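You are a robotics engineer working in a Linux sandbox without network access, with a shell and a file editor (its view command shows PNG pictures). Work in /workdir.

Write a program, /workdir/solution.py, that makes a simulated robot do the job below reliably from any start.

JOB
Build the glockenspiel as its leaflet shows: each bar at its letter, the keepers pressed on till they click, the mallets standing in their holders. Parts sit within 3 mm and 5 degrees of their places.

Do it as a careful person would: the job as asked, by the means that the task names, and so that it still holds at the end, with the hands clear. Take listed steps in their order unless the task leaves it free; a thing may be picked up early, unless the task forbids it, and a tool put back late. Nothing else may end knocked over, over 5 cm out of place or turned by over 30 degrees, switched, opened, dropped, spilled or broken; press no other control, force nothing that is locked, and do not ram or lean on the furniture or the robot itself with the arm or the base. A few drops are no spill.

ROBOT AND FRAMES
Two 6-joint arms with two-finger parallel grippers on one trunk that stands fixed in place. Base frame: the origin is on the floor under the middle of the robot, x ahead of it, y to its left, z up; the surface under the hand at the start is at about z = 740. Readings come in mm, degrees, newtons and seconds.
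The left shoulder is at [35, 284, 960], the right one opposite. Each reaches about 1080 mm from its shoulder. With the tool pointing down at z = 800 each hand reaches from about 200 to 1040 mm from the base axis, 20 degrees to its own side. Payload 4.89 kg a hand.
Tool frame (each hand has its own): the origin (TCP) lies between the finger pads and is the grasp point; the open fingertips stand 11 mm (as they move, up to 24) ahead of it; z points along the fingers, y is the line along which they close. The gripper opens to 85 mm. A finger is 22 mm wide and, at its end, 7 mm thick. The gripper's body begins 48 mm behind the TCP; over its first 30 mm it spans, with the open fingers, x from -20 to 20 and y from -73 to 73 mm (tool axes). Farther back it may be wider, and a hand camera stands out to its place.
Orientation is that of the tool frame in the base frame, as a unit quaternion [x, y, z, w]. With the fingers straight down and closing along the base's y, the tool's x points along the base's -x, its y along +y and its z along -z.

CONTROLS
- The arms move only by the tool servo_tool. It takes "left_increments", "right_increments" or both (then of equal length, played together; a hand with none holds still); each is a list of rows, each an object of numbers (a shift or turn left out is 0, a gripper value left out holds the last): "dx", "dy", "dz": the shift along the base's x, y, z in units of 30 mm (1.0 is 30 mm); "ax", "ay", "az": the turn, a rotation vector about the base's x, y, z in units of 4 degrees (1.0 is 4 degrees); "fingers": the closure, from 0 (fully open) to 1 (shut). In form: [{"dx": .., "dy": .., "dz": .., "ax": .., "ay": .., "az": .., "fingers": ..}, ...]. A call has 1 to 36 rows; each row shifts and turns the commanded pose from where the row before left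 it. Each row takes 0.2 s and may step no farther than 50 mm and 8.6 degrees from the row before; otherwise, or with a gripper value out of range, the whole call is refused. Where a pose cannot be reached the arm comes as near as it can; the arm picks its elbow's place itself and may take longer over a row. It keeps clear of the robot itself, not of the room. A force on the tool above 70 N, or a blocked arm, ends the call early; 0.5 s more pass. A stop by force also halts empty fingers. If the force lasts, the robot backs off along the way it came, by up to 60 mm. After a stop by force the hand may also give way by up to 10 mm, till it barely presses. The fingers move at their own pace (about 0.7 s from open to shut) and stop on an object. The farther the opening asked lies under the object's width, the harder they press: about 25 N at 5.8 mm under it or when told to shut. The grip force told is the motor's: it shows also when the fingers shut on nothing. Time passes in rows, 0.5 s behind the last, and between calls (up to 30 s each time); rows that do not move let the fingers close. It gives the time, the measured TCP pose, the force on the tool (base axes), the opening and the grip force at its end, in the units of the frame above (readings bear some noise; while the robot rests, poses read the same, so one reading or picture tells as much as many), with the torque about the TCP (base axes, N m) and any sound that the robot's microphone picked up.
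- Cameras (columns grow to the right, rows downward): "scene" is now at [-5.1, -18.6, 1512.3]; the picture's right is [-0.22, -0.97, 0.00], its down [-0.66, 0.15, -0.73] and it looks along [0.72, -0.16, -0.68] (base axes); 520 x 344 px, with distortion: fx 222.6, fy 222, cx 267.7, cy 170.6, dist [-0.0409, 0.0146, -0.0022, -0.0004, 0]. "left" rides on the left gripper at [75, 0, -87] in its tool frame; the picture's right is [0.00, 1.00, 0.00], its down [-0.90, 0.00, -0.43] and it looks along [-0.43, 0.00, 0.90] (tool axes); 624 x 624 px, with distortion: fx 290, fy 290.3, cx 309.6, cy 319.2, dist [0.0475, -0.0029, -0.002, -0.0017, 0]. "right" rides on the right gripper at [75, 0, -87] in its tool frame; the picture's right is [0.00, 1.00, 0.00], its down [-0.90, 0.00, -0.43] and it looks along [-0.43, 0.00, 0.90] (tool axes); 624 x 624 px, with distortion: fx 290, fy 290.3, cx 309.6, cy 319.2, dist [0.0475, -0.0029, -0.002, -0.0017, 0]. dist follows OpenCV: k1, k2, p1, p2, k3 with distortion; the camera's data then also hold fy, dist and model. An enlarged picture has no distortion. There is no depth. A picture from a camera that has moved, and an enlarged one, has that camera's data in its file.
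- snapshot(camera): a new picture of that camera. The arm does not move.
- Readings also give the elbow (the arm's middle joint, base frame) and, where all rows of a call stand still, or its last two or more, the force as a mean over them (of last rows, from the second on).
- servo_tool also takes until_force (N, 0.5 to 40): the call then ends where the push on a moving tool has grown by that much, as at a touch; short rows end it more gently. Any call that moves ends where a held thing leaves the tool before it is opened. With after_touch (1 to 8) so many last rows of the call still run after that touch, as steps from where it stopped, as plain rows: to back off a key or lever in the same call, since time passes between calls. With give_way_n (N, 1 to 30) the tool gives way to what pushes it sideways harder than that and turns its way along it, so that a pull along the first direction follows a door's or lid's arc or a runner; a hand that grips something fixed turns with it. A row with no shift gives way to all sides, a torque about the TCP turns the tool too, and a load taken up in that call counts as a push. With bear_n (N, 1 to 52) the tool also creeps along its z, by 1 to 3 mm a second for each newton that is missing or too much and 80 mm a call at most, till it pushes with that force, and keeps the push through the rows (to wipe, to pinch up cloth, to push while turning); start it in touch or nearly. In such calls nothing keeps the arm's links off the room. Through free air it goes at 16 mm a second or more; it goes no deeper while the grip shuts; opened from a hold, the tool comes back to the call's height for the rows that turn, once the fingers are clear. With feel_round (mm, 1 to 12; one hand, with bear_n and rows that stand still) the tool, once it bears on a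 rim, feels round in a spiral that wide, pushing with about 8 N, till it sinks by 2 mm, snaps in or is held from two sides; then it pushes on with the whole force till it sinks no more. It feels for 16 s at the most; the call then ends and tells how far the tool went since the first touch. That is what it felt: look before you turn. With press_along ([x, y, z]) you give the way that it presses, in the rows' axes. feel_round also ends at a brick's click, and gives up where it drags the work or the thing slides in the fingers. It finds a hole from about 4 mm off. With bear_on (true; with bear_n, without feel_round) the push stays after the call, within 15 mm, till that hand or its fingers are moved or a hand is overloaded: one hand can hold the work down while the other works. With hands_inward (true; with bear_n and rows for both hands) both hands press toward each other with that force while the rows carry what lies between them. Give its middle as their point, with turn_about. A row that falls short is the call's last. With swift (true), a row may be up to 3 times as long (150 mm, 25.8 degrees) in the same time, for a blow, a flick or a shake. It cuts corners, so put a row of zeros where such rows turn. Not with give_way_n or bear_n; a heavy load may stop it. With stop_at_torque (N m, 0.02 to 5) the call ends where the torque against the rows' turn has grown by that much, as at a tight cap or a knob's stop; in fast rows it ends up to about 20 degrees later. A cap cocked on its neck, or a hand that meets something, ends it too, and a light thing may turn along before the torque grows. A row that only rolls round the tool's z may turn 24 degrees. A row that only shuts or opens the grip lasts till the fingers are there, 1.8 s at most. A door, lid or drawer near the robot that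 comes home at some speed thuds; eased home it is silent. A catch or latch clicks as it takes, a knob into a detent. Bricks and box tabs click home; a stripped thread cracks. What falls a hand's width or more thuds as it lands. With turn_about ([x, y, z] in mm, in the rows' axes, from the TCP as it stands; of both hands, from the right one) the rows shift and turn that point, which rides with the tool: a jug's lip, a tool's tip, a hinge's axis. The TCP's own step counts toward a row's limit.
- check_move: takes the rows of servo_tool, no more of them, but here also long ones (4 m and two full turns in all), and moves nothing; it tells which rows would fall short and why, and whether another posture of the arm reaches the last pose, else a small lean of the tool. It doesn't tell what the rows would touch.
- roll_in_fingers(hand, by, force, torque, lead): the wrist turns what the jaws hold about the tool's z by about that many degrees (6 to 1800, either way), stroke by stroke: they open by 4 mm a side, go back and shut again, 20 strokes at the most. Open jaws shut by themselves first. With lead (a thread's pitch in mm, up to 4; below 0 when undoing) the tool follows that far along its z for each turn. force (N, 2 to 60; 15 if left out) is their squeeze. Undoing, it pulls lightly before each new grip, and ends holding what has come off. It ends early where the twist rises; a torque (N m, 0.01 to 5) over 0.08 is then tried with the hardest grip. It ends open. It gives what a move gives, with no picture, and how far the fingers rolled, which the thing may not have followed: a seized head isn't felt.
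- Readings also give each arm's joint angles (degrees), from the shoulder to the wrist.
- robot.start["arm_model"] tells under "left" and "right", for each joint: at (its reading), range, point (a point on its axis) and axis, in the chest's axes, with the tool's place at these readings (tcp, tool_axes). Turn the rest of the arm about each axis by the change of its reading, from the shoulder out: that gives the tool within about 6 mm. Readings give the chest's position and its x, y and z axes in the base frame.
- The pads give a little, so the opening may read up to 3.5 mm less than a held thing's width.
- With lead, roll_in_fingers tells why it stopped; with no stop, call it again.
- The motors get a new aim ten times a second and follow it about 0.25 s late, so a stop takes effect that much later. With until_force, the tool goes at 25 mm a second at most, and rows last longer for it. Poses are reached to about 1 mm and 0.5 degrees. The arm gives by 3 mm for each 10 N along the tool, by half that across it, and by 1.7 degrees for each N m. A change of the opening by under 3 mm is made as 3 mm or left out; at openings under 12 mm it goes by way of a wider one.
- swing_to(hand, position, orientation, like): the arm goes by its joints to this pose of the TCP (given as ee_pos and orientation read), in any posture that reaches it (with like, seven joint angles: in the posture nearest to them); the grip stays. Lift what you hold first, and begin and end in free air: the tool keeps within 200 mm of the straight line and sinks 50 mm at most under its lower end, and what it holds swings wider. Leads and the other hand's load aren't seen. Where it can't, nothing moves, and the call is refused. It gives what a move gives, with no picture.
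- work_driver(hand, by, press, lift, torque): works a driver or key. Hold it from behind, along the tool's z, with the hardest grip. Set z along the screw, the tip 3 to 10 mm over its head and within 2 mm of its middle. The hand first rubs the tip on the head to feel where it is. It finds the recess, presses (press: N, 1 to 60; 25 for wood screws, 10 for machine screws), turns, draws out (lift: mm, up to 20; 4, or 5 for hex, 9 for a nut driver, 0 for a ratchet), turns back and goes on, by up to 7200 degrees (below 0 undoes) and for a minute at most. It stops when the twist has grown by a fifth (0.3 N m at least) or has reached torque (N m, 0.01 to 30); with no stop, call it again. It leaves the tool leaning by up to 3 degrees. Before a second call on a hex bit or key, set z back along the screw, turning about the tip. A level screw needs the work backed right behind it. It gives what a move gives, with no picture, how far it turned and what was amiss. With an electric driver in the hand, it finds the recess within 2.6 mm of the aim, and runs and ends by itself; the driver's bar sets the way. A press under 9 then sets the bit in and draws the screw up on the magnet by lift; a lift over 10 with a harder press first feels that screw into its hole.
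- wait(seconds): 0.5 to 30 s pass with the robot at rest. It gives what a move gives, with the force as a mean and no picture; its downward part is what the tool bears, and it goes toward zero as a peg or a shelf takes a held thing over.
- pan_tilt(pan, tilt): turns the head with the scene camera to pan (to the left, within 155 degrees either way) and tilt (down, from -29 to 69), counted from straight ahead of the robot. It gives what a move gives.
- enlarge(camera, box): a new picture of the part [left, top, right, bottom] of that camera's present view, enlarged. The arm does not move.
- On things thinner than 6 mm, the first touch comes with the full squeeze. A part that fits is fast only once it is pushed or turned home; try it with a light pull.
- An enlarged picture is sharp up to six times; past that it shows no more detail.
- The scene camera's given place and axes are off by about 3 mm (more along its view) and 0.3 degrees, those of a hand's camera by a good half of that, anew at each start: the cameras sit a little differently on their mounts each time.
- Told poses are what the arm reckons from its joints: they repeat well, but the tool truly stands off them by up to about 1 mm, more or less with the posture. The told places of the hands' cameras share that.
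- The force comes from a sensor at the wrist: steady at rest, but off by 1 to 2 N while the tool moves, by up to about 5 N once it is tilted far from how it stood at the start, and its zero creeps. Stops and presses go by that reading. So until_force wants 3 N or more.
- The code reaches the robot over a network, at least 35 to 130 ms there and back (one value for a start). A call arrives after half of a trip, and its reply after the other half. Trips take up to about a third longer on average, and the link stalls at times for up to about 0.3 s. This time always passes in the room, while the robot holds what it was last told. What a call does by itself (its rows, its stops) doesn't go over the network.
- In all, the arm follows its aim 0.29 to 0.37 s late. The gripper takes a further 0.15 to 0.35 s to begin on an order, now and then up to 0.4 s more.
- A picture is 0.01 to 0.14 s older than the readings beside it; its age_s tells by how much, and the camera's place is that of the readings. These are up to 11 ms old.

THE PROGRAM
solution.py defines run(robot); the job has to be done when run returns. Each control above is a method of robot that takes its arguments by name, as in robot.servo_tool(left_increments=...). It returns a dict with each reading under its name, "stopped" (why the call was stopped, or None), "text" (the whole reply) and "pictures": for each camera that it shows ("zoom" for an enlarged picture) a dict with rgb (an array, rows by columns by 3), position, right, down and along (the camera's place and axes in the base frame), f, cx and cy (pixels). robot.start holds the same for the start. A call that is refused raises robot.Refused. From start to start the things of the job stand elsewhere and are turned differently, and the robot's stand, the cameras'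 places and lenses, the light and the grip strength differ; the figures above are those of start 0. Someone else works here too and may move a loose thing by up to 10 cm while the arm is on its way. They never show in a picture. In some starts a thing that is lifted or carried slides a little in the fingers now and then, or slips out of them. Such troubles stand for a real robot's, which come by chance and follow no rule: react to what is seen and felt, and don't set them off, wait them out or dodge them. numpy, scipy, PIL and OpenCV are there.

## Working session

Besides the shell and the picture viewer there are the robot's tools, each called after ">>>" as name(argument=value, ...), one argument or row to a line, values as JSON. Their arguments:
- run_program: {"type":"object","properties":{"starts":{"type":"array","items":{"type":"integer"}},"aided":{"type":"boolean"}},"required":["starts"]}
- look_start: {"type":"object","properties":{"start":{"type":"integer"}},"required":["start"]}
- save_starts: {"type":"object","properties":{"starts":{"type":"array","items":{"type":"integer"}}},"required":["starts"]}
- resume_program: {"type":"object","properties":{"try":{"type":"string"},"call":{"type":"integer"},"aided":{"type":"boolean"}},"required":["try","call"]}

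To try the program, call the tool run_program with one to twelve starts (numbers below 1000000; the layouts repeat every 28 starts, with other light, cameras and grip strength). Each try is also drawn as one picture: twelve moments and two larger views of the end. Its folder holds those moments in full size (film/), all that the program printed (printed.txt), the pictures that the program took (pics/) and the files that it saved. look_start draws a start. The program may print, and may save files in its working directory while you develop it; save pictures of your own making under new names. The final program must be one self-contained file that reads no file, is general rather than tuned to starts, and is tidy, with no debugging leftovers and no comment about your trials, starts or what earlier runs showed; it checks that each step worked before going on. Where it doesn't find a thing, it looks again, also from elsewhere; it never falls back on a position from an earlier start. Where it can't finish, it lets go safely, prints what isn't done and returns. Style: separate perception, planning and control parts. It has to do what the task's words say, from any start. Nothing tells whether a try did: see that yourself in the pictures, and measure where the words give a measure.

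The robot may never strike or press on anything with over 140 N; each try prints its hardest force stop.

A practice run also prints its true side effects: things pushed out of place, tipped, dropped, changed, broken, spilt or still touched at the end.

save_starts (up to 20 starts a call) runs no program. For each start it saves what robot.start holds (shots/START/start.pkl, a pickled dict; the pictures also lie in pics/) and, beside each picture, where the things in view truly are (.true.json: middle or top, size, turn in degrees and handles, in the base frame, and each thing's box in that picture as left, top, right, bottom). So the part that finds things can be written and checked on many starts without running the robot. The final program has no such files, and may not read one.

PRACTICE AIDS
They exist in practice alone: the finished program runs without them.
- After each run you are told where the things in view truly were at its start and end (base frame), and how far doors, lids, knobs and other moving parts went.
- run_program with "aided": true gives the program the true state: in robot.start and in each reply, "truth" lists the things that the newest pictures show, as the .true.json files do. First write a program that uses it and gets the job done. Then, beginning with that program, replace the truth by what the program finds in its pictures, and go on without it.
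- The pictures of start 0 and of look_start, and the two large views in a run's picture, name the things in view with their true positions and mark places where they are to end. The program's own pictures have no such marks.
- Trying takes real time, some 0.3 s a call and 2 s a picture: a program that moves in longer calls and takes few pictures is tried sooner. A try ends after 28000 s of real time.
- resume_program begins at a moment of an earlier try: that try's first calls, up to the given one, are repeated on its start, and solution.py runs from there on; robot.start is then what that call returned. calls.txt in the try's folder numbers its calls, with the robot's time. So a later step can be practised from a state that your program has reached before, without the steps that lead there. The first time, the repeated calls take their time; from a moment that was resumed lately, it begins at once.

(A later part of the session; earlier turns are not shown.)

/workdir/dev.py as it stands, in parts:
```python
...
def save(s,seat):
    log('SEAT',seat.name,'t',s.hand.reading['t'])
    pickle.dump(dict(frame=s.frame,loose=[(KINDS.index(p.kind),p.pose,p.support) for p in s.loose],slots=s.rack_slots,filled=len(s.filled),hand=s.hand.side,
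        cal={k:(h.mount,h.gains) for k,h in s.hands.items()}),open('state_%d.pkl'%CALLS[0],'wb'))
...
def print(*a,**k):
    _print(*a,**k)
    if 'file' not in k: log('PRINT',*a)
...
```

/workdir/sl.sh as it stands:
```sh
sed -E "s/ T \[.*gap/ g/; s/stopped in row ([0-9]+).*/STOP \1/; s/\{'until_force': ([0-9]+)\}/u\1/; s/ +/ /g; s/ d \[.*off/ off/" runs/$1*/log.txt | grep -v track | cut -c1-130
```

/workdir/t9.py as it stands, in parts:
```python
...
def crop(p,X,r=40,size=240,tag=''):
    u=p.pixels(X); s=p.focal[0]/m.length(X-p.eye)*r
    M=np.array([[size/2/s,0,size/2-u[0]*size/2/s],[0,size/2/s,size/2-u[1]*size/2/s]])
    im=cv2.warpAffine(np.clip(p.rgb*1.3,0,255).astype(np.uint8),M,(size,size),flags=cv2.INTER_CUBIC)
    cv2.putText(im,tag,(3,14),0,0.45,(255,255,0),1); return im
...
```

>>> run_program(
  starts=[151,160,161,163],
  aided=true,
)

```text
start 151: the program ran to its end; ended at 295 s after 169 calls; force stops 0; side effects: none; picture: runs/093_start151/film.png
truly, at the start (base frame, mm): felt strip middle [813.0, -214.0, 753.0], turned -90.0 degrees; mallet middle [702.0, -193.0, 761.0], turned 0.0 degrees; felt strip middle [776.0, -214.0, 753.0], turned -90.0 degrees; mallet middle [737.0, -225.0, 761.0], turned 180.0 degrees; low c note bar middle [879.0, 73.0, 758.0], turned 0.0 degrees; d note bar middle [936.0, -501.0, 758.0], turned 0.0 degrees; e note bar middle [993.0, 73.0, 758.0], turned 0.0 degrees; f note bar middle [822.0, -501.0, 758.0], turned 0.0 degrees; g note bar middle [822.0, 73.0, 758.0], turned 0.0 degrees; a note bar middle [993.0, -501.0, 758.0], turned 0.0 degrees; b note bar middle [936.0, 73.0, 758.0], turned 0.0 degrees; high c note bar middle [879.0, -501.0, 758.0], turned 0.0 degrees; rubber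 keeper middle [737.0, -1.0, 755.0], turned 32.0 degrees; rubber keeper middle [780.0, -391.0, 755.0], turned 127.0 degrees; rubber keeper middle [718.0, 44.0, 755.0], turned -90.0 degrees; rubber keeper middle [718.0, -472.0, 755.0], turned -90.0 degrees
truly, at the end (base frame, mm): felt strip middle [988.0, -194.0, 785.0], turned -93.0 degrees; mallet middle [702.0, -193.0, 761.0], turned 0.0 degrees; felt strip middle [890.0, -194.0, 785.0], turned -87.0 degrees; mallet middle [737.0, -225.0, 761.0], turned 180.0 degrees; low c note bar middle [879.0, 73.0, 758.0], turned 0.0 degrees; d note bar middle [936.0, -501.0, 758.0], turned 0.0 degrees; e note bar middle [993.0, 73.0, 758.0], turned 0.0 degrees; f note bar middle [822.0, -501.0, 758.0], turned 0.0 degrees; g note bar middle [822.0, 73.0, 758.0], turned 0.0 degrees; a note bar middle [993.0, -501.0, 758.0], turned 0.0 degrees; b note bar middle [936.0, 73.0, 758.0], turned 0.0 degrees; high c note bar middle [879.0, -501.0, 758.0], turned 0.0 degrees; rubber keeper middle [737.0, -1.0, 755.0], turned 32.0 degrees; rubber keeper middle [758.0, 87.0, 755.0], turned -90.0 degrees; rubber keeper middle [719.0, 109.0, 755.0], turned -148.0 degrees; rubber keeper middle [711.0, -592.0, 746.0], turned -2.0 degrees
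far felt strip: it does not sit right
The glockenspiel is built.

start 160: the program ran to its end; ended at 344 s after 205 calls; force stops 0; side effects: none; picture: runs/093_start160/film.png
truly, at the start (base frame, mm): felt strip middle [763.0, -114.0, 753.0], turned -90.0 degrees; mallet middle [652.0, -93.0, 761.0], turned 0.0 degrees; felt strip middle [726.0, -114.0, 753.0], turned -90.0 degrees; mallet middle [687.0, -125.0, 761.0], turned 180.0 degrees; low c note bar middle [829.0, 173.0, 758.0], turned 0.0 degrees; d note bar middle [886.0, -401.0, 758.0], turned 0.0 degrees; e note bar middle [943.0, 173.0, 758.0], turned 0.0 degrees; f note bar middle [772.0, -401.0, 758.0], turned 0.0 degrees; g note bar middle [772.0, 173.0, 758.0], turned 0.0 degrees; a note bar middle [943.0, -401.0, 758.0], turned 0.0 degrees; b note bar middle [886.0, 173.0, 758.0], turned 0.0 degrees; high c note bar middle [829.0, -401.0, 758.0], turned 0.0 degrees; rubber keeper middle [738.0, 112.0, 755.0], turned 89.0 degrees; rubber keeper middle [686.0, -269.0, 755.0], turned -3.0 degrees; rubber keeper middle [650.0, 160.0, 755.0], turned 89.0 degrees; rubber keeper middle [668.0, -372.0, 755.0], turned -90.0 degrees
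truly, at the end (base frame, mm): felt strip middle [939.0, -94.0, 785.0], turned 87.0 degrees; mallet middle [652.0, -93.0, 761.0], turned 0.0 degrees; felt strip middle [840.0, -94.0, 785.0], turned -87.0 degrees; mallet middle [687.0, -125.0, 761.0], turned 180.0 degrees; low c note bar middle [829.0, 173.0, 758.0], turned 0.0 degrees; d note bar middle [886.0, -401.0, 758.0], turned 0.0 degrees; e note bar middle [943.0, 173.0, 758.0], turned 0.0 degrees; f note bar middle [772.0, -401.0, 758.0], turned 0.0 degrees; g note bar middle [772.0, 173.0, 758.0], turned 0.0 degrees; a note bar middle [943.0, -401.0, 758.0], turned 0.0 degrees; b note bar middle [886.0, 173.0, 758.0], turned 0.0 degrees; high c note bar middle [829.0, -401.0, 758.0], turned 0.0 degrees; rubber keeper middle [738.0, 112.0, 755.0], turned 89.0 degrees; rubber keeper middle [686.0, -269.0, 755.0], turned -3.0 degrees; rubber keeper middle [650.0, 160.0, 755.0], turned 89.0 degrees; rubber keeper middle [668.0, -372.0, 755.0], turned -90.0 degrees
far felt strip: it does not go in
near felt strip: a move was stopped: stopped in row 4 (right hand): the held thing left the tool; the commanded pose is now the measured one
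The glockenspiel is built.

start 161: the program ran to its end; ended at 380 s after 219 calls; force stops 0; side effects: none; picture: runs/093_start161/film.png
truly, at the start (base frame, mm): felt strip middle [813.0, -264.0, 753.0], turned -90.0 degrees; mallet middle [702.0, -243.0, 761.0], turned 0.0 degrees; felt strip middle [776.0, -264.0, 753.0], turned -90.0 degrees; mallet middle [737.0, -275.0, 761.0], turned 180.0 degrees; low c note bar middle [879.0, 23.0, 758.0], turned 0.0 degrees; d note bar middle [936.0, -551.0, 758.0], turned 0.0 degrees; e note bar middle [993.0, 23.0, 758.0], turned 0.0 degrees; f note bar middle [822.0, -551.0, 758.0], turned 0.0 degrees; g note bar middle [822.0, 23.0, 758.0], turned 0.0 degrees; a note bar middle [993.0, -551.0, 758.0], turned 0.0 degrees; b note bar middle [936.0, 23.0, 758.0], turned 0.0 degrees; high c note bar middle [879.0, -551.0, 758.0], turned 0.0 degrees; rubber keeper middle [740.0, -122.0, 755.0], turned 71.0 degrees; rubber keeper middle [733.0, -29.0, 755.0], turned -98.0 degrees; rubber keeper middle [719.0, -463.0, 755.0], turned 75.0 degrees; rubber keeper middle [774.0, 10.0, 755.0], turned 96.0 degrees
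truly, at the end (base frame, mm): felt strip middle [987.0, -245.0, 785.0], turned -93.0 degrees; mallet middle [702.0, -243.0, 761.0], turned 0.0 degrees; felt strip middle [889.0, -245.0, 785.0], turned -87.0 degrees; mallet middle [737.0, -275.0, 761.0], turned 180.0 degrees; low c note bar middle [879.0, 23.0, 758.0], turned 0.0 degrees; d note bar middle [936.0, -551.0, 758.0], turned 0.0 degrees; e note bar middle [993.0, 23.0, 758.0], turned 0.0 degrees; f note bar middle [822.0, -551.0, 758.0], turned 0.0 degrees; g note bar middle [822.0, 23.0, 758.0], turned 0.0 degrees; a note bar middle [993.0, -551.0, 758.0], turned 0.0 degrees; b note bar middle [936.0, 23.0, 758.0], turned 0.0 degrees; high c note bar middle [879.0, -551.0, 758.0], turned 0.0 degrees; rubber keeper middle [740.0, -122.0, 755.0], turned 71.0 degrees; rubber keeper middle [733.0, -29.0, 755.0], turned -98.0 degrees; rubber keeper middle [774.0, 10.0, 755.0], turned 96.0 degrees; rubber keeper middle [718.0, 80.0, 755.0], turned -90.0 degrees
far felt strip: it does not go in
The glockenspiel is built.

start 163: the program ran to its end; ended at 285 s after 161 calls; force stops 0; side effects: none; picture: runs/093_start163/film.png
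truly, at the start (base frame, mm): felt strip middle [813.0, -214.0, 753.0], turned -90.0 degrees; mallet middle [702.0, -193.0, 761.0], turned 0.0 degrees; felt strip middle [776.0, -214.0, 753.0], turned -90.0 degrees; mallet middle [737.0, -225.0, 761.0], turned 180.0 degrees; low c note bar middle [879.0, 73.0, 758.0], turned 0.0 degrees; d note bar middle [936.0, -501.0, 758.0], turned 0.0 degrees; e note bar middle [993.0, 73.0, 758.0], turned 0.0 degrees; f note bar middle [822.0, -501.0, 758.0], turned 0.0 degrees; g note bar middle [822.0, 73.0, 758.0], turned 0.0 degrees; a note bar middle [993.0, -501.0, 758.0], turned 0.0 degrees; b note bar middle [936.0, 73.0, 758.0], turned 0.0 degrees; high c note bar middle [879.0, -501.0, 758.0], turned 0.0 degrees; rubber keeper middle [789.0, 8.0, 755.0], turned -152.0 degrees; rubber keeper middle [756.0, -394.0, 755.0], turned 133.0 degrees; rubber keeper middle [718.0, 44.0, 755.0], turned -90.0 degrees; rubber keeper middle [698.0, -434.0, 755.0], turned 93.0 degrees
truly, at the end (base frame, mm): felt strip middle [989.0, -194.0, 785.0], turned -93.0 degrees; mallet middle [702.0, -193.0, 761.0], turned 0.0 degrees; felt strip middle [891.0, -194.0, 785.0], turned -87.0 degrees; mallet middle [737.0, -225.0, 761.0], turned 180.0 degrees; low c note bar middle [879.0, 73.0, 758.0], turned 0.0 degrees; d note bar middle [936.0, -501.0, 758.0], turned 0.0 degrees; e note bar middle [993.0, 73.0, 758.0], turned 0.0 degrees; f note bar middle [822.0, -501.0, 758.0], turned 0.0 degrees; g note bar middle [822.0, 73.0, 758.0], turned 0.0 degrees; a note bar middle [993.0, -501.0, 758.0], turned 0.0 degrees; b note bar middle [936.0, 73.0, 758.0], turned 0.0 degrees; high c note bar middle [879.0, -501.0, 758.0],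 turned 0.0 degrees; rubber keeper middle [789.0, 8.0, 755.0], turned -152.0 degrees; rubber keeper middle [756.0, -394.0, 755.0], turned 133.0 degrees; rubber keeper middle [718.0, 44.0, 755.0], turned -90.0 degrees; rubber keeper middle [764.0, 78.0, 755.0], turned -141.0 degrees
far felt strip: it does not sit right
The glockenspiel is built.
```

```bash
cd /workdir && python3 mk.py && cmp solution.py solution_092.py && echo same; for s in 151 160 161 163; do grep -h DEV runs/093_start$s/log.txt; done; bash sl.sh 093_start163 | sed -n 1,200p | grep -v "^[0-9]* *look" | awk 'NR>8 && NR<95' | cut -c1-110; ls runs/092_start162/pics | tail -8; ls runs/092_start162/film
```

```text
same
[30] DEV along 65 seat 0
[30] DEV along -30 seat 0
[30] DEV along 12 seat 0
[30] DEV along 65 seat 0
[32] fit take felt strip s0.51 [-127.73 -83.04 -7.48 -89.95 -0.12 -0. ] off 0.8
[35] r 16 u5 [-127.34 -83.04 -7.17 -89.97 -0. 0.16] F [0.1 0.3 0.3] g 16.7 0.1 
[36] r 1 {} [-127.34 -83.04 -7.17 -89.97 -0. 0.16] F [0.4 0.5 0.7] g 8.4 25.1 
[37] r 4 u12 [-127.74 -83.24 8.53 -89.97 -0. 0.16] F [ 0.3 0.2 -0.7] g 8.4 24.8 
[42] fit fit_held felt strip s0.33 [-117.14 -0.39 67.69 -92.68 0.02 10.08] off 1.5
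[44] r 10 u4 [ 50.32 0.54 27.25 -92.74 0.48 10.14] F [0.4 0. 2.3] g 8.4 24.3 STOP 9
[45] r 6 u4 [ 49.93 6.04 27.45 -92.74 0.48 10.14] F [ 0.2 -1.6 2. ] g 8.4 24.1 
[46] r 8 u4 [ 50.16 6.28 27.36 -92.66 0.55 10.21] F [-0.1 -1.2 1.5] g 8.4 24.6 STOP 4
[47] r 11 u4 [ 50.11 -5.32 27.15 -92.73 0.31 10.14] F [0.3 0.8 1.2] g 8.4 24.8 
[48] r 8 u4 [ 50.31 -5.32 27.05 -92.73 0.31 10.14] F [0.1 0.1 1.7] g 8.4 24.6 STOP 3
[49] r 6 u4 [ 49.35 1.44 27.36 -92.72 0.23 10.22] F [ 0.5 -0.6 1.1] g 8.4 24.7 
[50] r 8 u4 [ 49.52 1.48 26.95 -92.73 0.31 10.14] F [0.3 0. 1.5] g 8.4 24.6 STOP 4
[51] r 3 u4 [ 48.55 0.64 27.46 -92.72 0.23 10.22] F [ 0.1 -0.1 1.2] g 8.4 25.0 STOP 3
[52] r 8 u4 [ 48.62 0.88 27.05 -92.73 0.31 10.14] F [0.3 0.1 1.4] g 8.4 24.8 STOP 4
[57] fit fit_held felt strip s0.34 [-116.34 -0.1 66.88 -92.72 0.1 9.93] off 0.3
[60] r 10 u4 [ 49.66 0.58 27.31 -92.81 0.23 10.22] F [0. 0. 2.2] g 8.4 25.1 STOP 9
[61] r 7 u4 [ 49.01 5.61 27.3 -92.87 0.07 10.06] F [-0.2 -2.1 1.2] g 8.4 25.0 
[62] r 8 u4 [ 49.14 5.64 27. -92.96 0.17 10.14] F [ 0.7 -0.5 0.7] g 8.4 24.5 STOP 4
[63] r 11 u4 [ 49.58 -4.35 27.4 -92.78 -0.1 10.07] F [-0.1 1.1 1.4] g 8.4 24.3 
[64] r 8 u4 [ 49.91 -4.42 27.1 -92.78 -0.01 10.15] F [0. 0.6 1.5] g 8.4 24.5 STOP 4
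[65] r 7 u4 [ 49.19 -1.35 26.8 -92.78 -0.1 10.07] F [-0.1 0.4 1.4] g 8.4 24.1 STOP 6
[66] r 8 u4 [ 49.38 -1.55 26.7 -92.86 -0.09 10.06] F [0.1 0.7 1.2] g 8.4 25.0 STOP 4
[67] r 4 u4 [ 48.31 -1.75 27.61 -92.92 -0.33 10.15] F [1. 0.2 0.9] g 8.4 25.0 STOP 4
[68] r 8 u4 [ 48.48 -1.55 27. -92.86 -0.09 10.06] F [0.5 0.4 0.8] g 8.4 24.6 STOP 4
[69] r 1 {} [ 48.51 -1.58 27.1 -92.85 -0.17 10.14] F [0.3 0.3 0.4] g 17.6 0.0 
[73] sits False [0.76 0.27 0.66 0.29 0.71]
[76] sits False [0.72 0.27 0.64 0.28 0.69]
[76] PRINT far felt strip: it does not sit right
[80] examine felt strip [49. -0.06 23.76] s1.00 -> None
[82] examine felt strip [59.03 46.49 9.27] s0.44 -> [59.71 42.9 10.22 87.26 -0.58 -0.13]
[84] r 22 u4 [ 52.58 -121.24 23.82 87.12 -1.32 -7.92] F [0.6 0.6 2.6] g 0.0 20.4 
[86] r 17 u4 [ 54.19 -87.34 24.12 87.12 -1.32 -7.92] F [ 0.2 -0.2 0.7] g 0.0 20.1 
[91] examine felt strip [60.52 59.82 10.26] s1.00 -> None
[93] examine felt strip [55.9 71.32 19.61] s0.56 -> [53.02 73.76 26.02 87.32 -0.72 -5.55]
[93] take right cost 40 [ 52.97 73.75 26.52 87.12 -0.77 -20.54] -> [-130. -20. -7.5 90. -0. -15. ]
[95] fit take felt strip s0.29 [53.01 73.76 26.35 87.28 -1.04 -5.54] off 1.0
[97] r 15 u5 [ 53.33 73.09 27.24 87.1 -0.91 -20.6 ] F [0.5 0.5 1.9] g 16.7 0.0 
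[98] r 1 {} [ 53.56 72.81 28.05 86.92 -1.02 -20.67] F [-0.6 0.5 5.9] g 9.2 25.2 
[99] r 4 u12 [ 52.93 73.49 43.54 87.1 -0.91 -20.6 ] F [0.6 0.3 0.5] g 9.2 25.0 
[101] fit fit_held felt strip s0.16 [-129.43 -20.46 67.03 89.89 0.05 0.29] off 0.7
[103] r 13 u3 [-130.59 -20.52 -6.45 89.85 0.25 -15.19] F [0. 0.1 2.5] g 9.2 24.7 STOP 13
[104] r 1 {} [-130.58 -20.32 -6.55 89.85 0.25 -15.19] F [0.4 0.4 1.3] g 17.2 0.1 
[107] fit grounded felt strip s0.63 [-133.22 -19.38 -8.07 89.96 0. 0. ] off 1.5
[107] examine felt strip [-130. -20. -8.] s1.00 -> [-133.22 -19.38 -8.07 89.96 0. 0. ]
[107] take right cost 19 [-133.22 -19.38 -7.57 -90.04 -0. -0. ] -> [ 48.05 0.05 25.28 -92.78 0. 10. ]
[109] fit take felt strip s0.58 [-133.06 -19.38 -7.77 -89.98 -0.02 0. ] off 0.4
[111] r 15 u5 [-133.2 -19.21 -7.67 -90.18 0. 0.16] F [ 0.6 -0.1 1. ] g 17.2 0.0 
[112] r 1 {} [-133.2 -19.21 -7.57 -90.18 0. 0.16] F [0.1 0.3 1.1] g 8.4 25.2 
[113] r 4 u12 [-133.3 -18.91 8.53 -90.18 0. 0.16] F [ 0.2 0.2 -0.5] g 8.4 25.3 
[118] fit fit_held felt strip s0.35 [-117.06 0.45 67.16 -92.76 -0.35 9.92] off 2.0
[120] r 10 u4 [ 48.83 -0.12 25.21 -92.89 0. 10.15] F [0.5 0.6 1.1] g 8.4 25.4 STOP 10
[121] r 7 u4 [ 49.23 1.28 25.11 -92.8 -0.01 10.14] F [ 0.4 -0.8 0.7] g 8.4 24.6 STOP 6
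[122] r 8 u4 [ 49.24 1.28 25.01 -92.89 0. 10.15] F [ 0.4 -0.1 0.9] g 8.4 24.8 STOP 4
[123] r 11 u4 [ 49.17 -0.59 25.51 -92.89 0.09 10.23] F [0.5 0.9 0.4] g 8.4 24.8 STOP 6
[124] r 8 u4 [ 49.13 -0.62 25.21 -92.89 0. 10.15] F [0.7 0.8 1. ] g 8.4 24.2 STOP 4
[125] r 7 u4 [ 49.37 1.41 25.21 -92.89 0.09 10.23] F [ 0.8 -0.7 0.9] g 8.4 24.9 STOP 6
[126] r 8 u4 [ 49.07 1.48 25.21 -92.91 0.25 10.22] F [0.8 0.1 1.8] g 8.4 24.8 STOP 4
[127] r 3 u4 [ 48.8 1.45 25.52 -92.9 0.17 10.3 ] F [1.8 0.1 1. ] g 8.4 24.5 STOP 3
[128] r 8 u4 [ 48.94 1.41 25.02 -92.89 0.09 10.39] F [1.6 0.1 1.4] g 8.4 25.1 STOP 4
[129] r 1 {} [ 48.77 1.41 25.01 -92.89 0.09 10.23] F [ 0.5 -0.2 0.8] g 17.6 0.1 
[133] sits True [0.77 0.27 0.09 0.3 0.38]
[133] SEAT near felt strip t 238.2
[135] fit grounded felt strip s0.72 [-164.74 -17.67 -8.05 89.97 0. 0. ] off 0.3
[135] examine felt strip [-164.01 -20.87 -9.03] s0.78 -> [-164.74 -17.67 -8.05 89.97 0. 0. ]
[135] take right cost 11 [-164.74 -17.67 -7.55 -90.03 -0. -0. ] -> [-49. 0. 24.5 -87.22 0. 0. ]
[137] fit take felt strip s0.53 [-164.63 -17.67 -7.83 -89.99 -0. -0. ] off 0.3
[139] r 15 u5 [-164.84 -17.92 -7.6 -90.01 0. 0. ] F [0.3 0.1 0.5] g 17.6 0.0 
[140] r 1 {} [-164.74 -18.02 -7.7 -90.01 0. 0. ] F [0.3 0.2 0.5] g 8.4 24.6 
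[141] r 4 u12 [-164.64 -18.12 8.3 -90.01 0. 0. ] F [ 0.1 -0.1 -0.4] g 8.4 24.5 
[144] fit fit_held felt strip s0.40 [-109.4 0.35 67.18 -87.15 0.12 0.03] off 1.5
[147] r 10 u4 [-47.46 -0.19 24.46 -87.39 -0. 0.16] F [0.4 0.1 0.9] g 8.4 25.2 STOP 10
[148] r 7 u4 [-47.85 1.41 24.66 -87.23 -0. 0.16] F [ 0.5 -1.2 0.7] g 8.4 24.5 STOP 6
[149] r 8 u4 [-47.85 1.41 24.46 -87.39 -0. 0.16] F [ 0.4 -0.4 0.7] g 8.4 24.3 STOP 3
[150] r 11 u4 [-47.76 -0.49 24.76 -87.39 -0. 0.16] F [0. 0.5 0. ] g 8.4 24.7 STOP 6
[151] r 8 u4 [-47.66 -0.49 24.66 -87.39 -0. 0.16] F [0.4 0.3 0.8] g 8.4 24.4 STOP 4
[152] r 7 u4 [-47.25 1.31 24.46 -87.23 -0. 0.16] F [ 0.3 -1. 0.2] g 8.4 24.5 STOP 6
[153] r 8 u4 [-47.25 1.31 24.46 -87.39 -0. 0.16] F [ 0. -0.5 1. ] g 8.4 24.8 STOP 3
[154] r 4 u4 [-48.55 1.32 24.56 -87.23 -0. 0.16] F [ 0.8 -0.2 0.4] g 8.4 24.8 STOP 4
[155] r 8 u4 [-48.55 1.32 24.56 -87.39 -0. 0.16] F [ 0.8 -0.3 0.9] g 8.4 24.4 STOP 4
[156] r 1 {} [-48.55 1.32 24.56 -87.39 -0. 0.16] F [0.2 0. 0.2] g 17.6 0.1 
[160] sits True [0.9 0.25 0.31 0.24 0.54]
[160] PRINT The glockenspiel is built.
665_zoom.json
665_zoom.png
666_zoom.json
666_zoom.png
675_zoom.json
675_zoom.png
676_zoom.json
676_zoom.png
00_0s.png
01_50s.png
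02_88s.png
03_129s.png
04_181s.png
05_257s.png
06_332s.png
07_471s.png
08_650s.png
09_802s.png
10_940s.png
11_1086s.png
```

```bash
cd /workdir && python3 - <<'E'
import glob,json,numpy as np,cv2
from PIL import Image
for d in ['runs/092_start162']:
    fs=sorted(glob.glob(d+'/pics/*.png'))[-14:]
    ims=[]
    for f in fs:
        im=Image.open(f).convert('RGB'); print(f,im.size); im.thumbnail((320,320)); t=Image.new('RGB',(320,320)); t.paste(im); ims.append(np.array(t))
    while len(ims)%5: ims.append(np.zeros_like(ims[0]))
    Image.fromarray(np.vstack([np.hstack(ims[i:i+5]) for i in range(0,len(ims),5)])).save('v/last.png')
E
cat runs/092_start162/pics/676_zoom.json | head -30
```

```text
runs/092_start162/pics/623_zoom.png (624, 624)
runs/092_start162/pics/632_zoom.png (624, 624)
runs/092_start162/pics/633_zoom.png (624, 624)
runs/092_start162/pics/637_zoom.png (624, 624)
runs/092_start162/pics/638_zoom.png (624, 624)
runs/092_start162/pics/643_zoom.png (624, 624)
runs/092_start162/pics/647_zoom.png (624, 624)
runs/092_start162/pics/649_zoom.png (624, 624)
runs/092_start162/pics/652_zoom.png (624, 624)
runs/092_start162/pics/653_zoom.png (624, 624)
runs/092_start162/pics/665_zoom.png (624, 624)
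runs/092_start162/pics/666_zoom.png (624, 624)
runs/092_start162/pics/675_zoom.png (624, 624)
runs/092_start162/pics/676_zoom.png (624, 624)
{"position": [827.5, -309.5, 1122.1], "right": [0.0024, 1.0, -0.0012], "down": [0.9034, -0.0017, 0.4287], "along": [0.4287, -0.0021, -0.9034], "f": 793.8, "cx": 668.7, "cy": 427.9, "age_s": 0.034}
```

View /workdir/v/last.png

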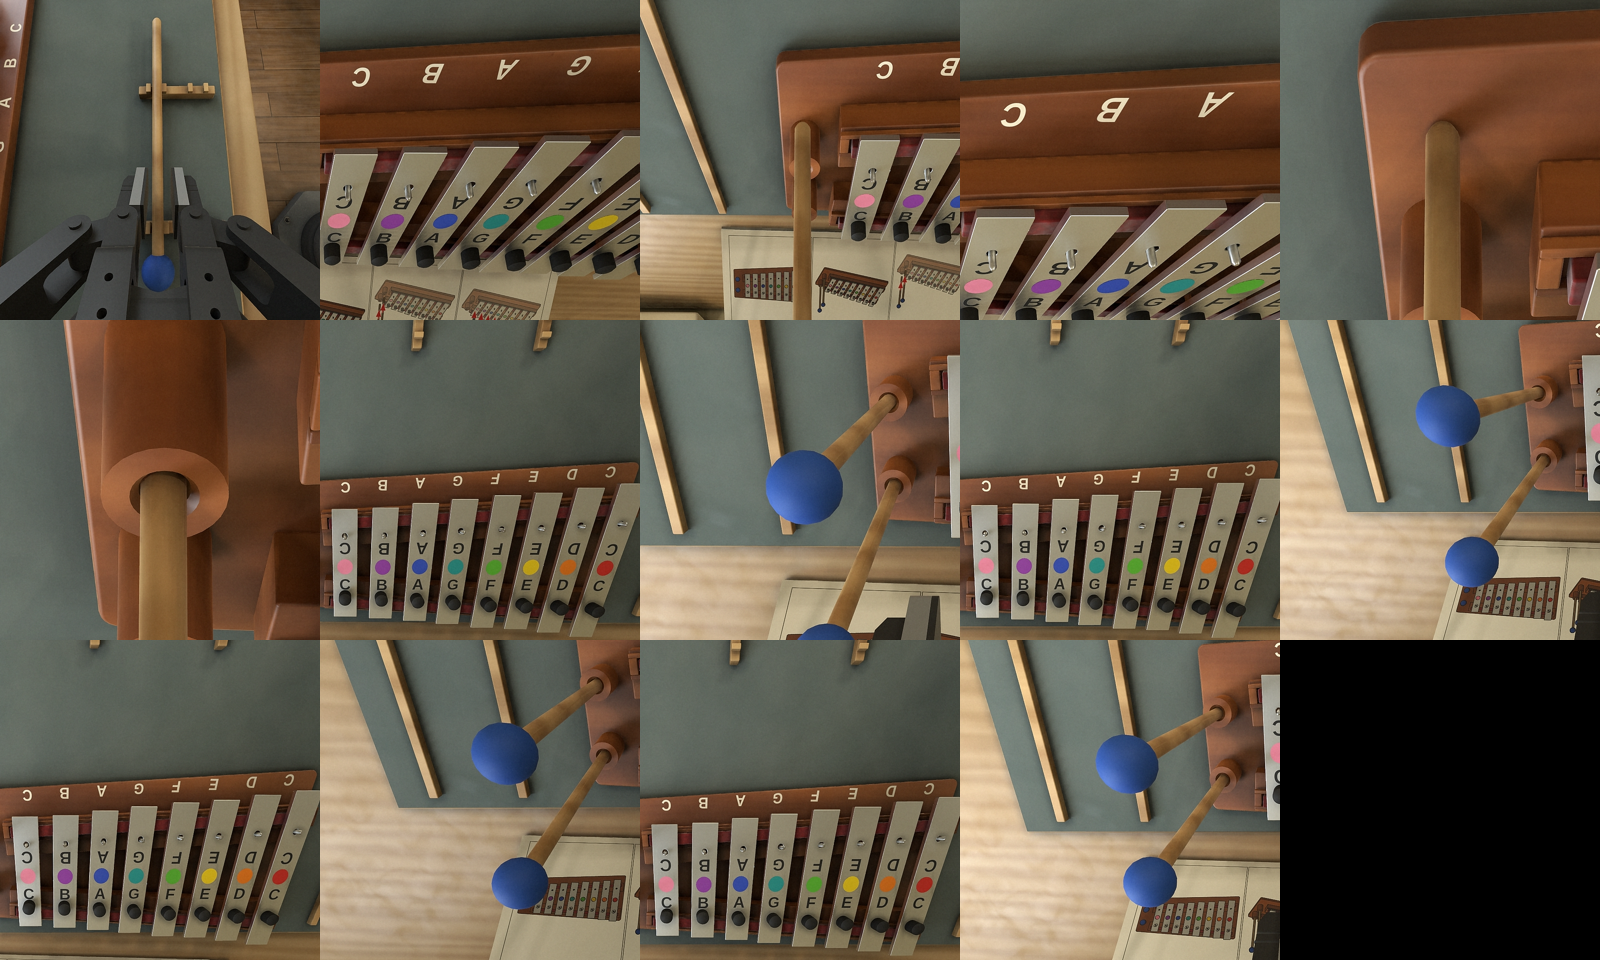

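```bash
cd /workdir && python3 - <<'E'
import glob,numpy as np
from PIL import Image,ImageDraw
ims=[]
for s in range(160,172):
    f=sorted(glob.glob(f'runs/092_start{s}/pics/*.png'))[-2]
    im=Image.open(f).convert('RGB').crop((0,220,624,624)).resize((520,336)); ImageDraw.Draw(im).text((4,4),str(s),fill=(255,255,0)); ims.append(np.array(im))
Image.fromarray(np.vstack([np.hstack(ims[i:i+3]) for i in range(0,12,3)])).save('v/last.png')
E
```

```text
(no output)
```

View /workdir/v/last.png

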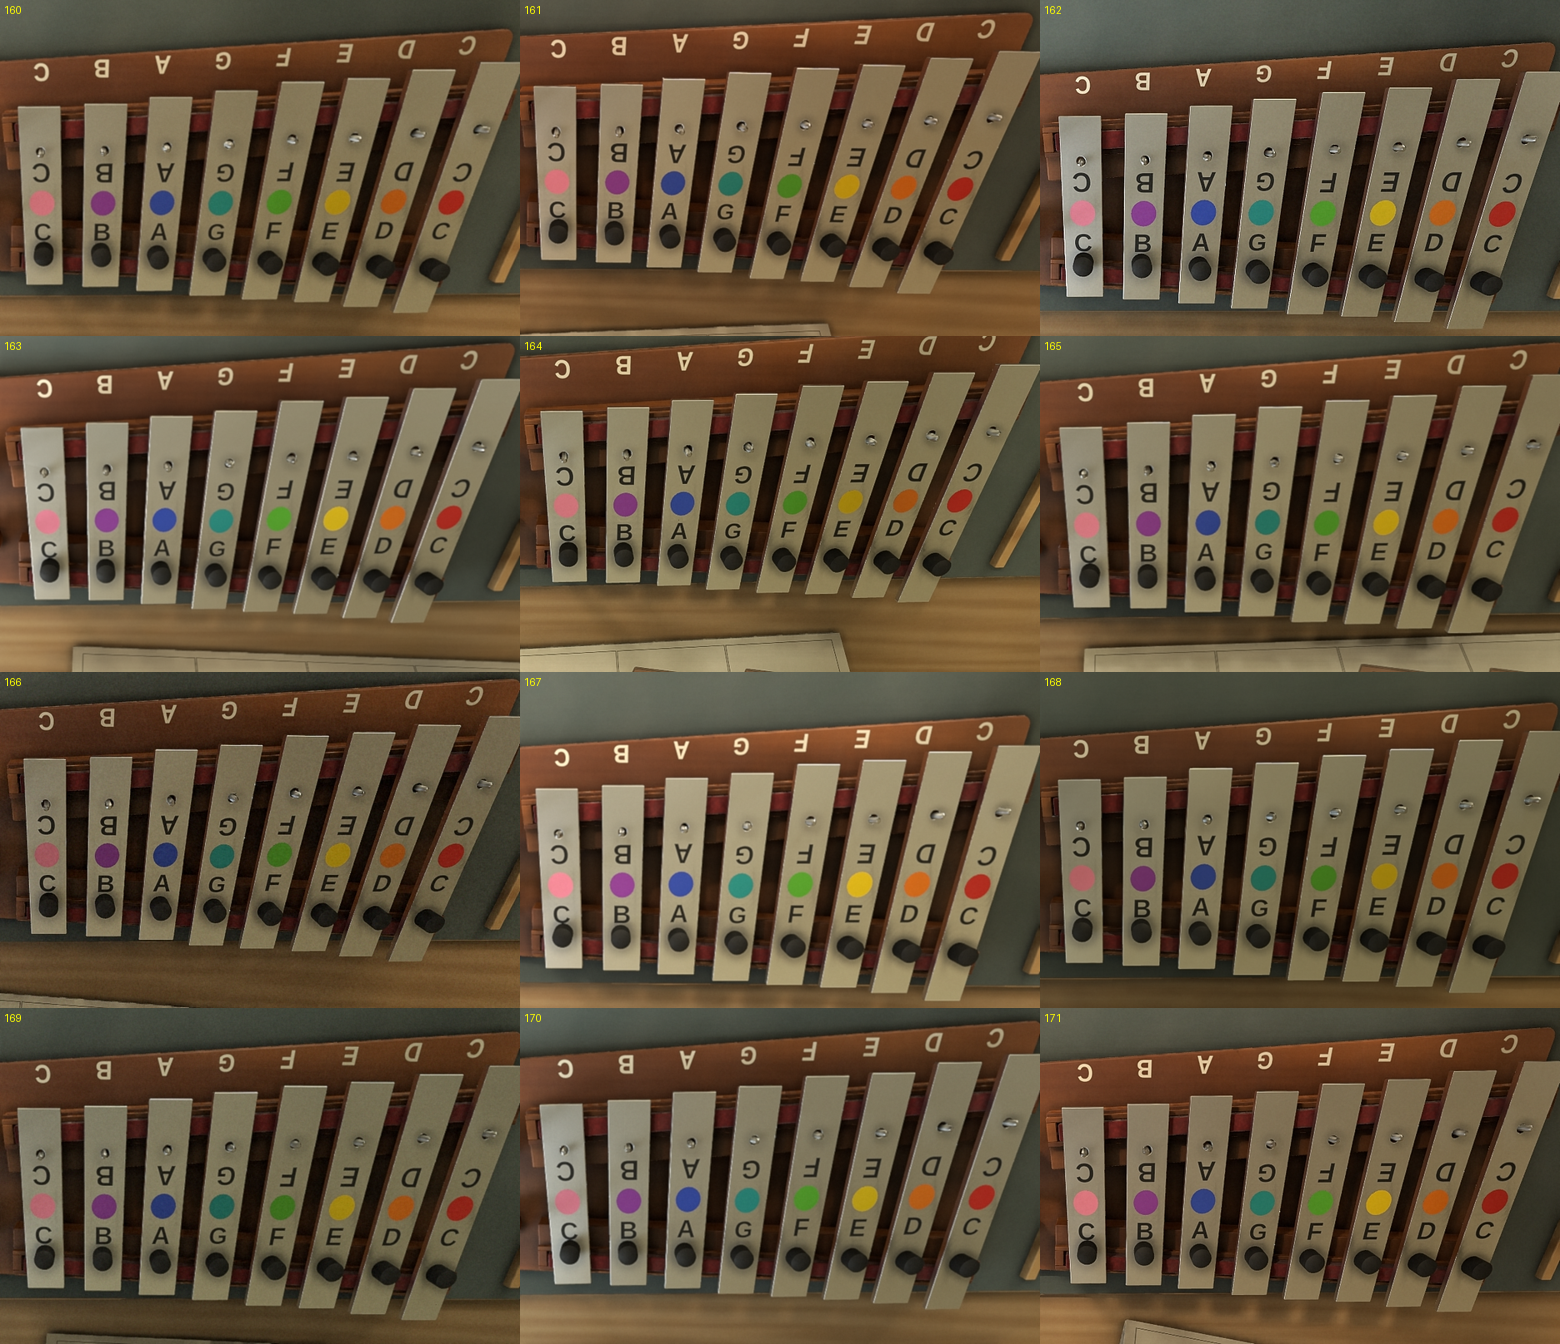

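```bash
cd /workdir && cmp solution.py solution_092.py && echo clean-build; grep -n -i -E "open\(|truth|pickle|debug|DEV|log\(|imwrite|\.save\(|trial|earlier run" solution.py; grep -n "print(" solution.py; grep -n -A1 "^# ====" solution.py | grep -v "====" | grep -v "^--" | grep "#" | cut -c1-110
```

```text
clean-build
325:    logs = np.log(rgb + 6)
492:        def misses(trial):
493:            return np.sum((picture.pixels(place(nudged(guess, trial), points)) - edges) * normals, 1) / scale
523:    logs = np.log(colours + 10).reshape(len(headings), -1, 4, 3)
594:    shade = np.log(cv2.GaussianBlur(green, (0, 0), 1.2 / plan.cell) + 6)
609:    inner, outer = (np.log(picture.colours(place(guess, points * scale) + shifts)[..., 1] + 6) for scale in (0.9, 1.1))
1654:                print(f"{seat.name}: {trouble}")
1714:        print("The glockenspiel is built.")
1716:        print(f"Not finished: {trouble}.")
1719:                print(f"Not put in: {seat.name}.")
28-# Geometry
97-# The robot's hand
117-# The kit. The frame's origin lies on its plate amid the pins; its x points
251-# Perception
769-# Planning
1095-# Control
1231-# The job
```

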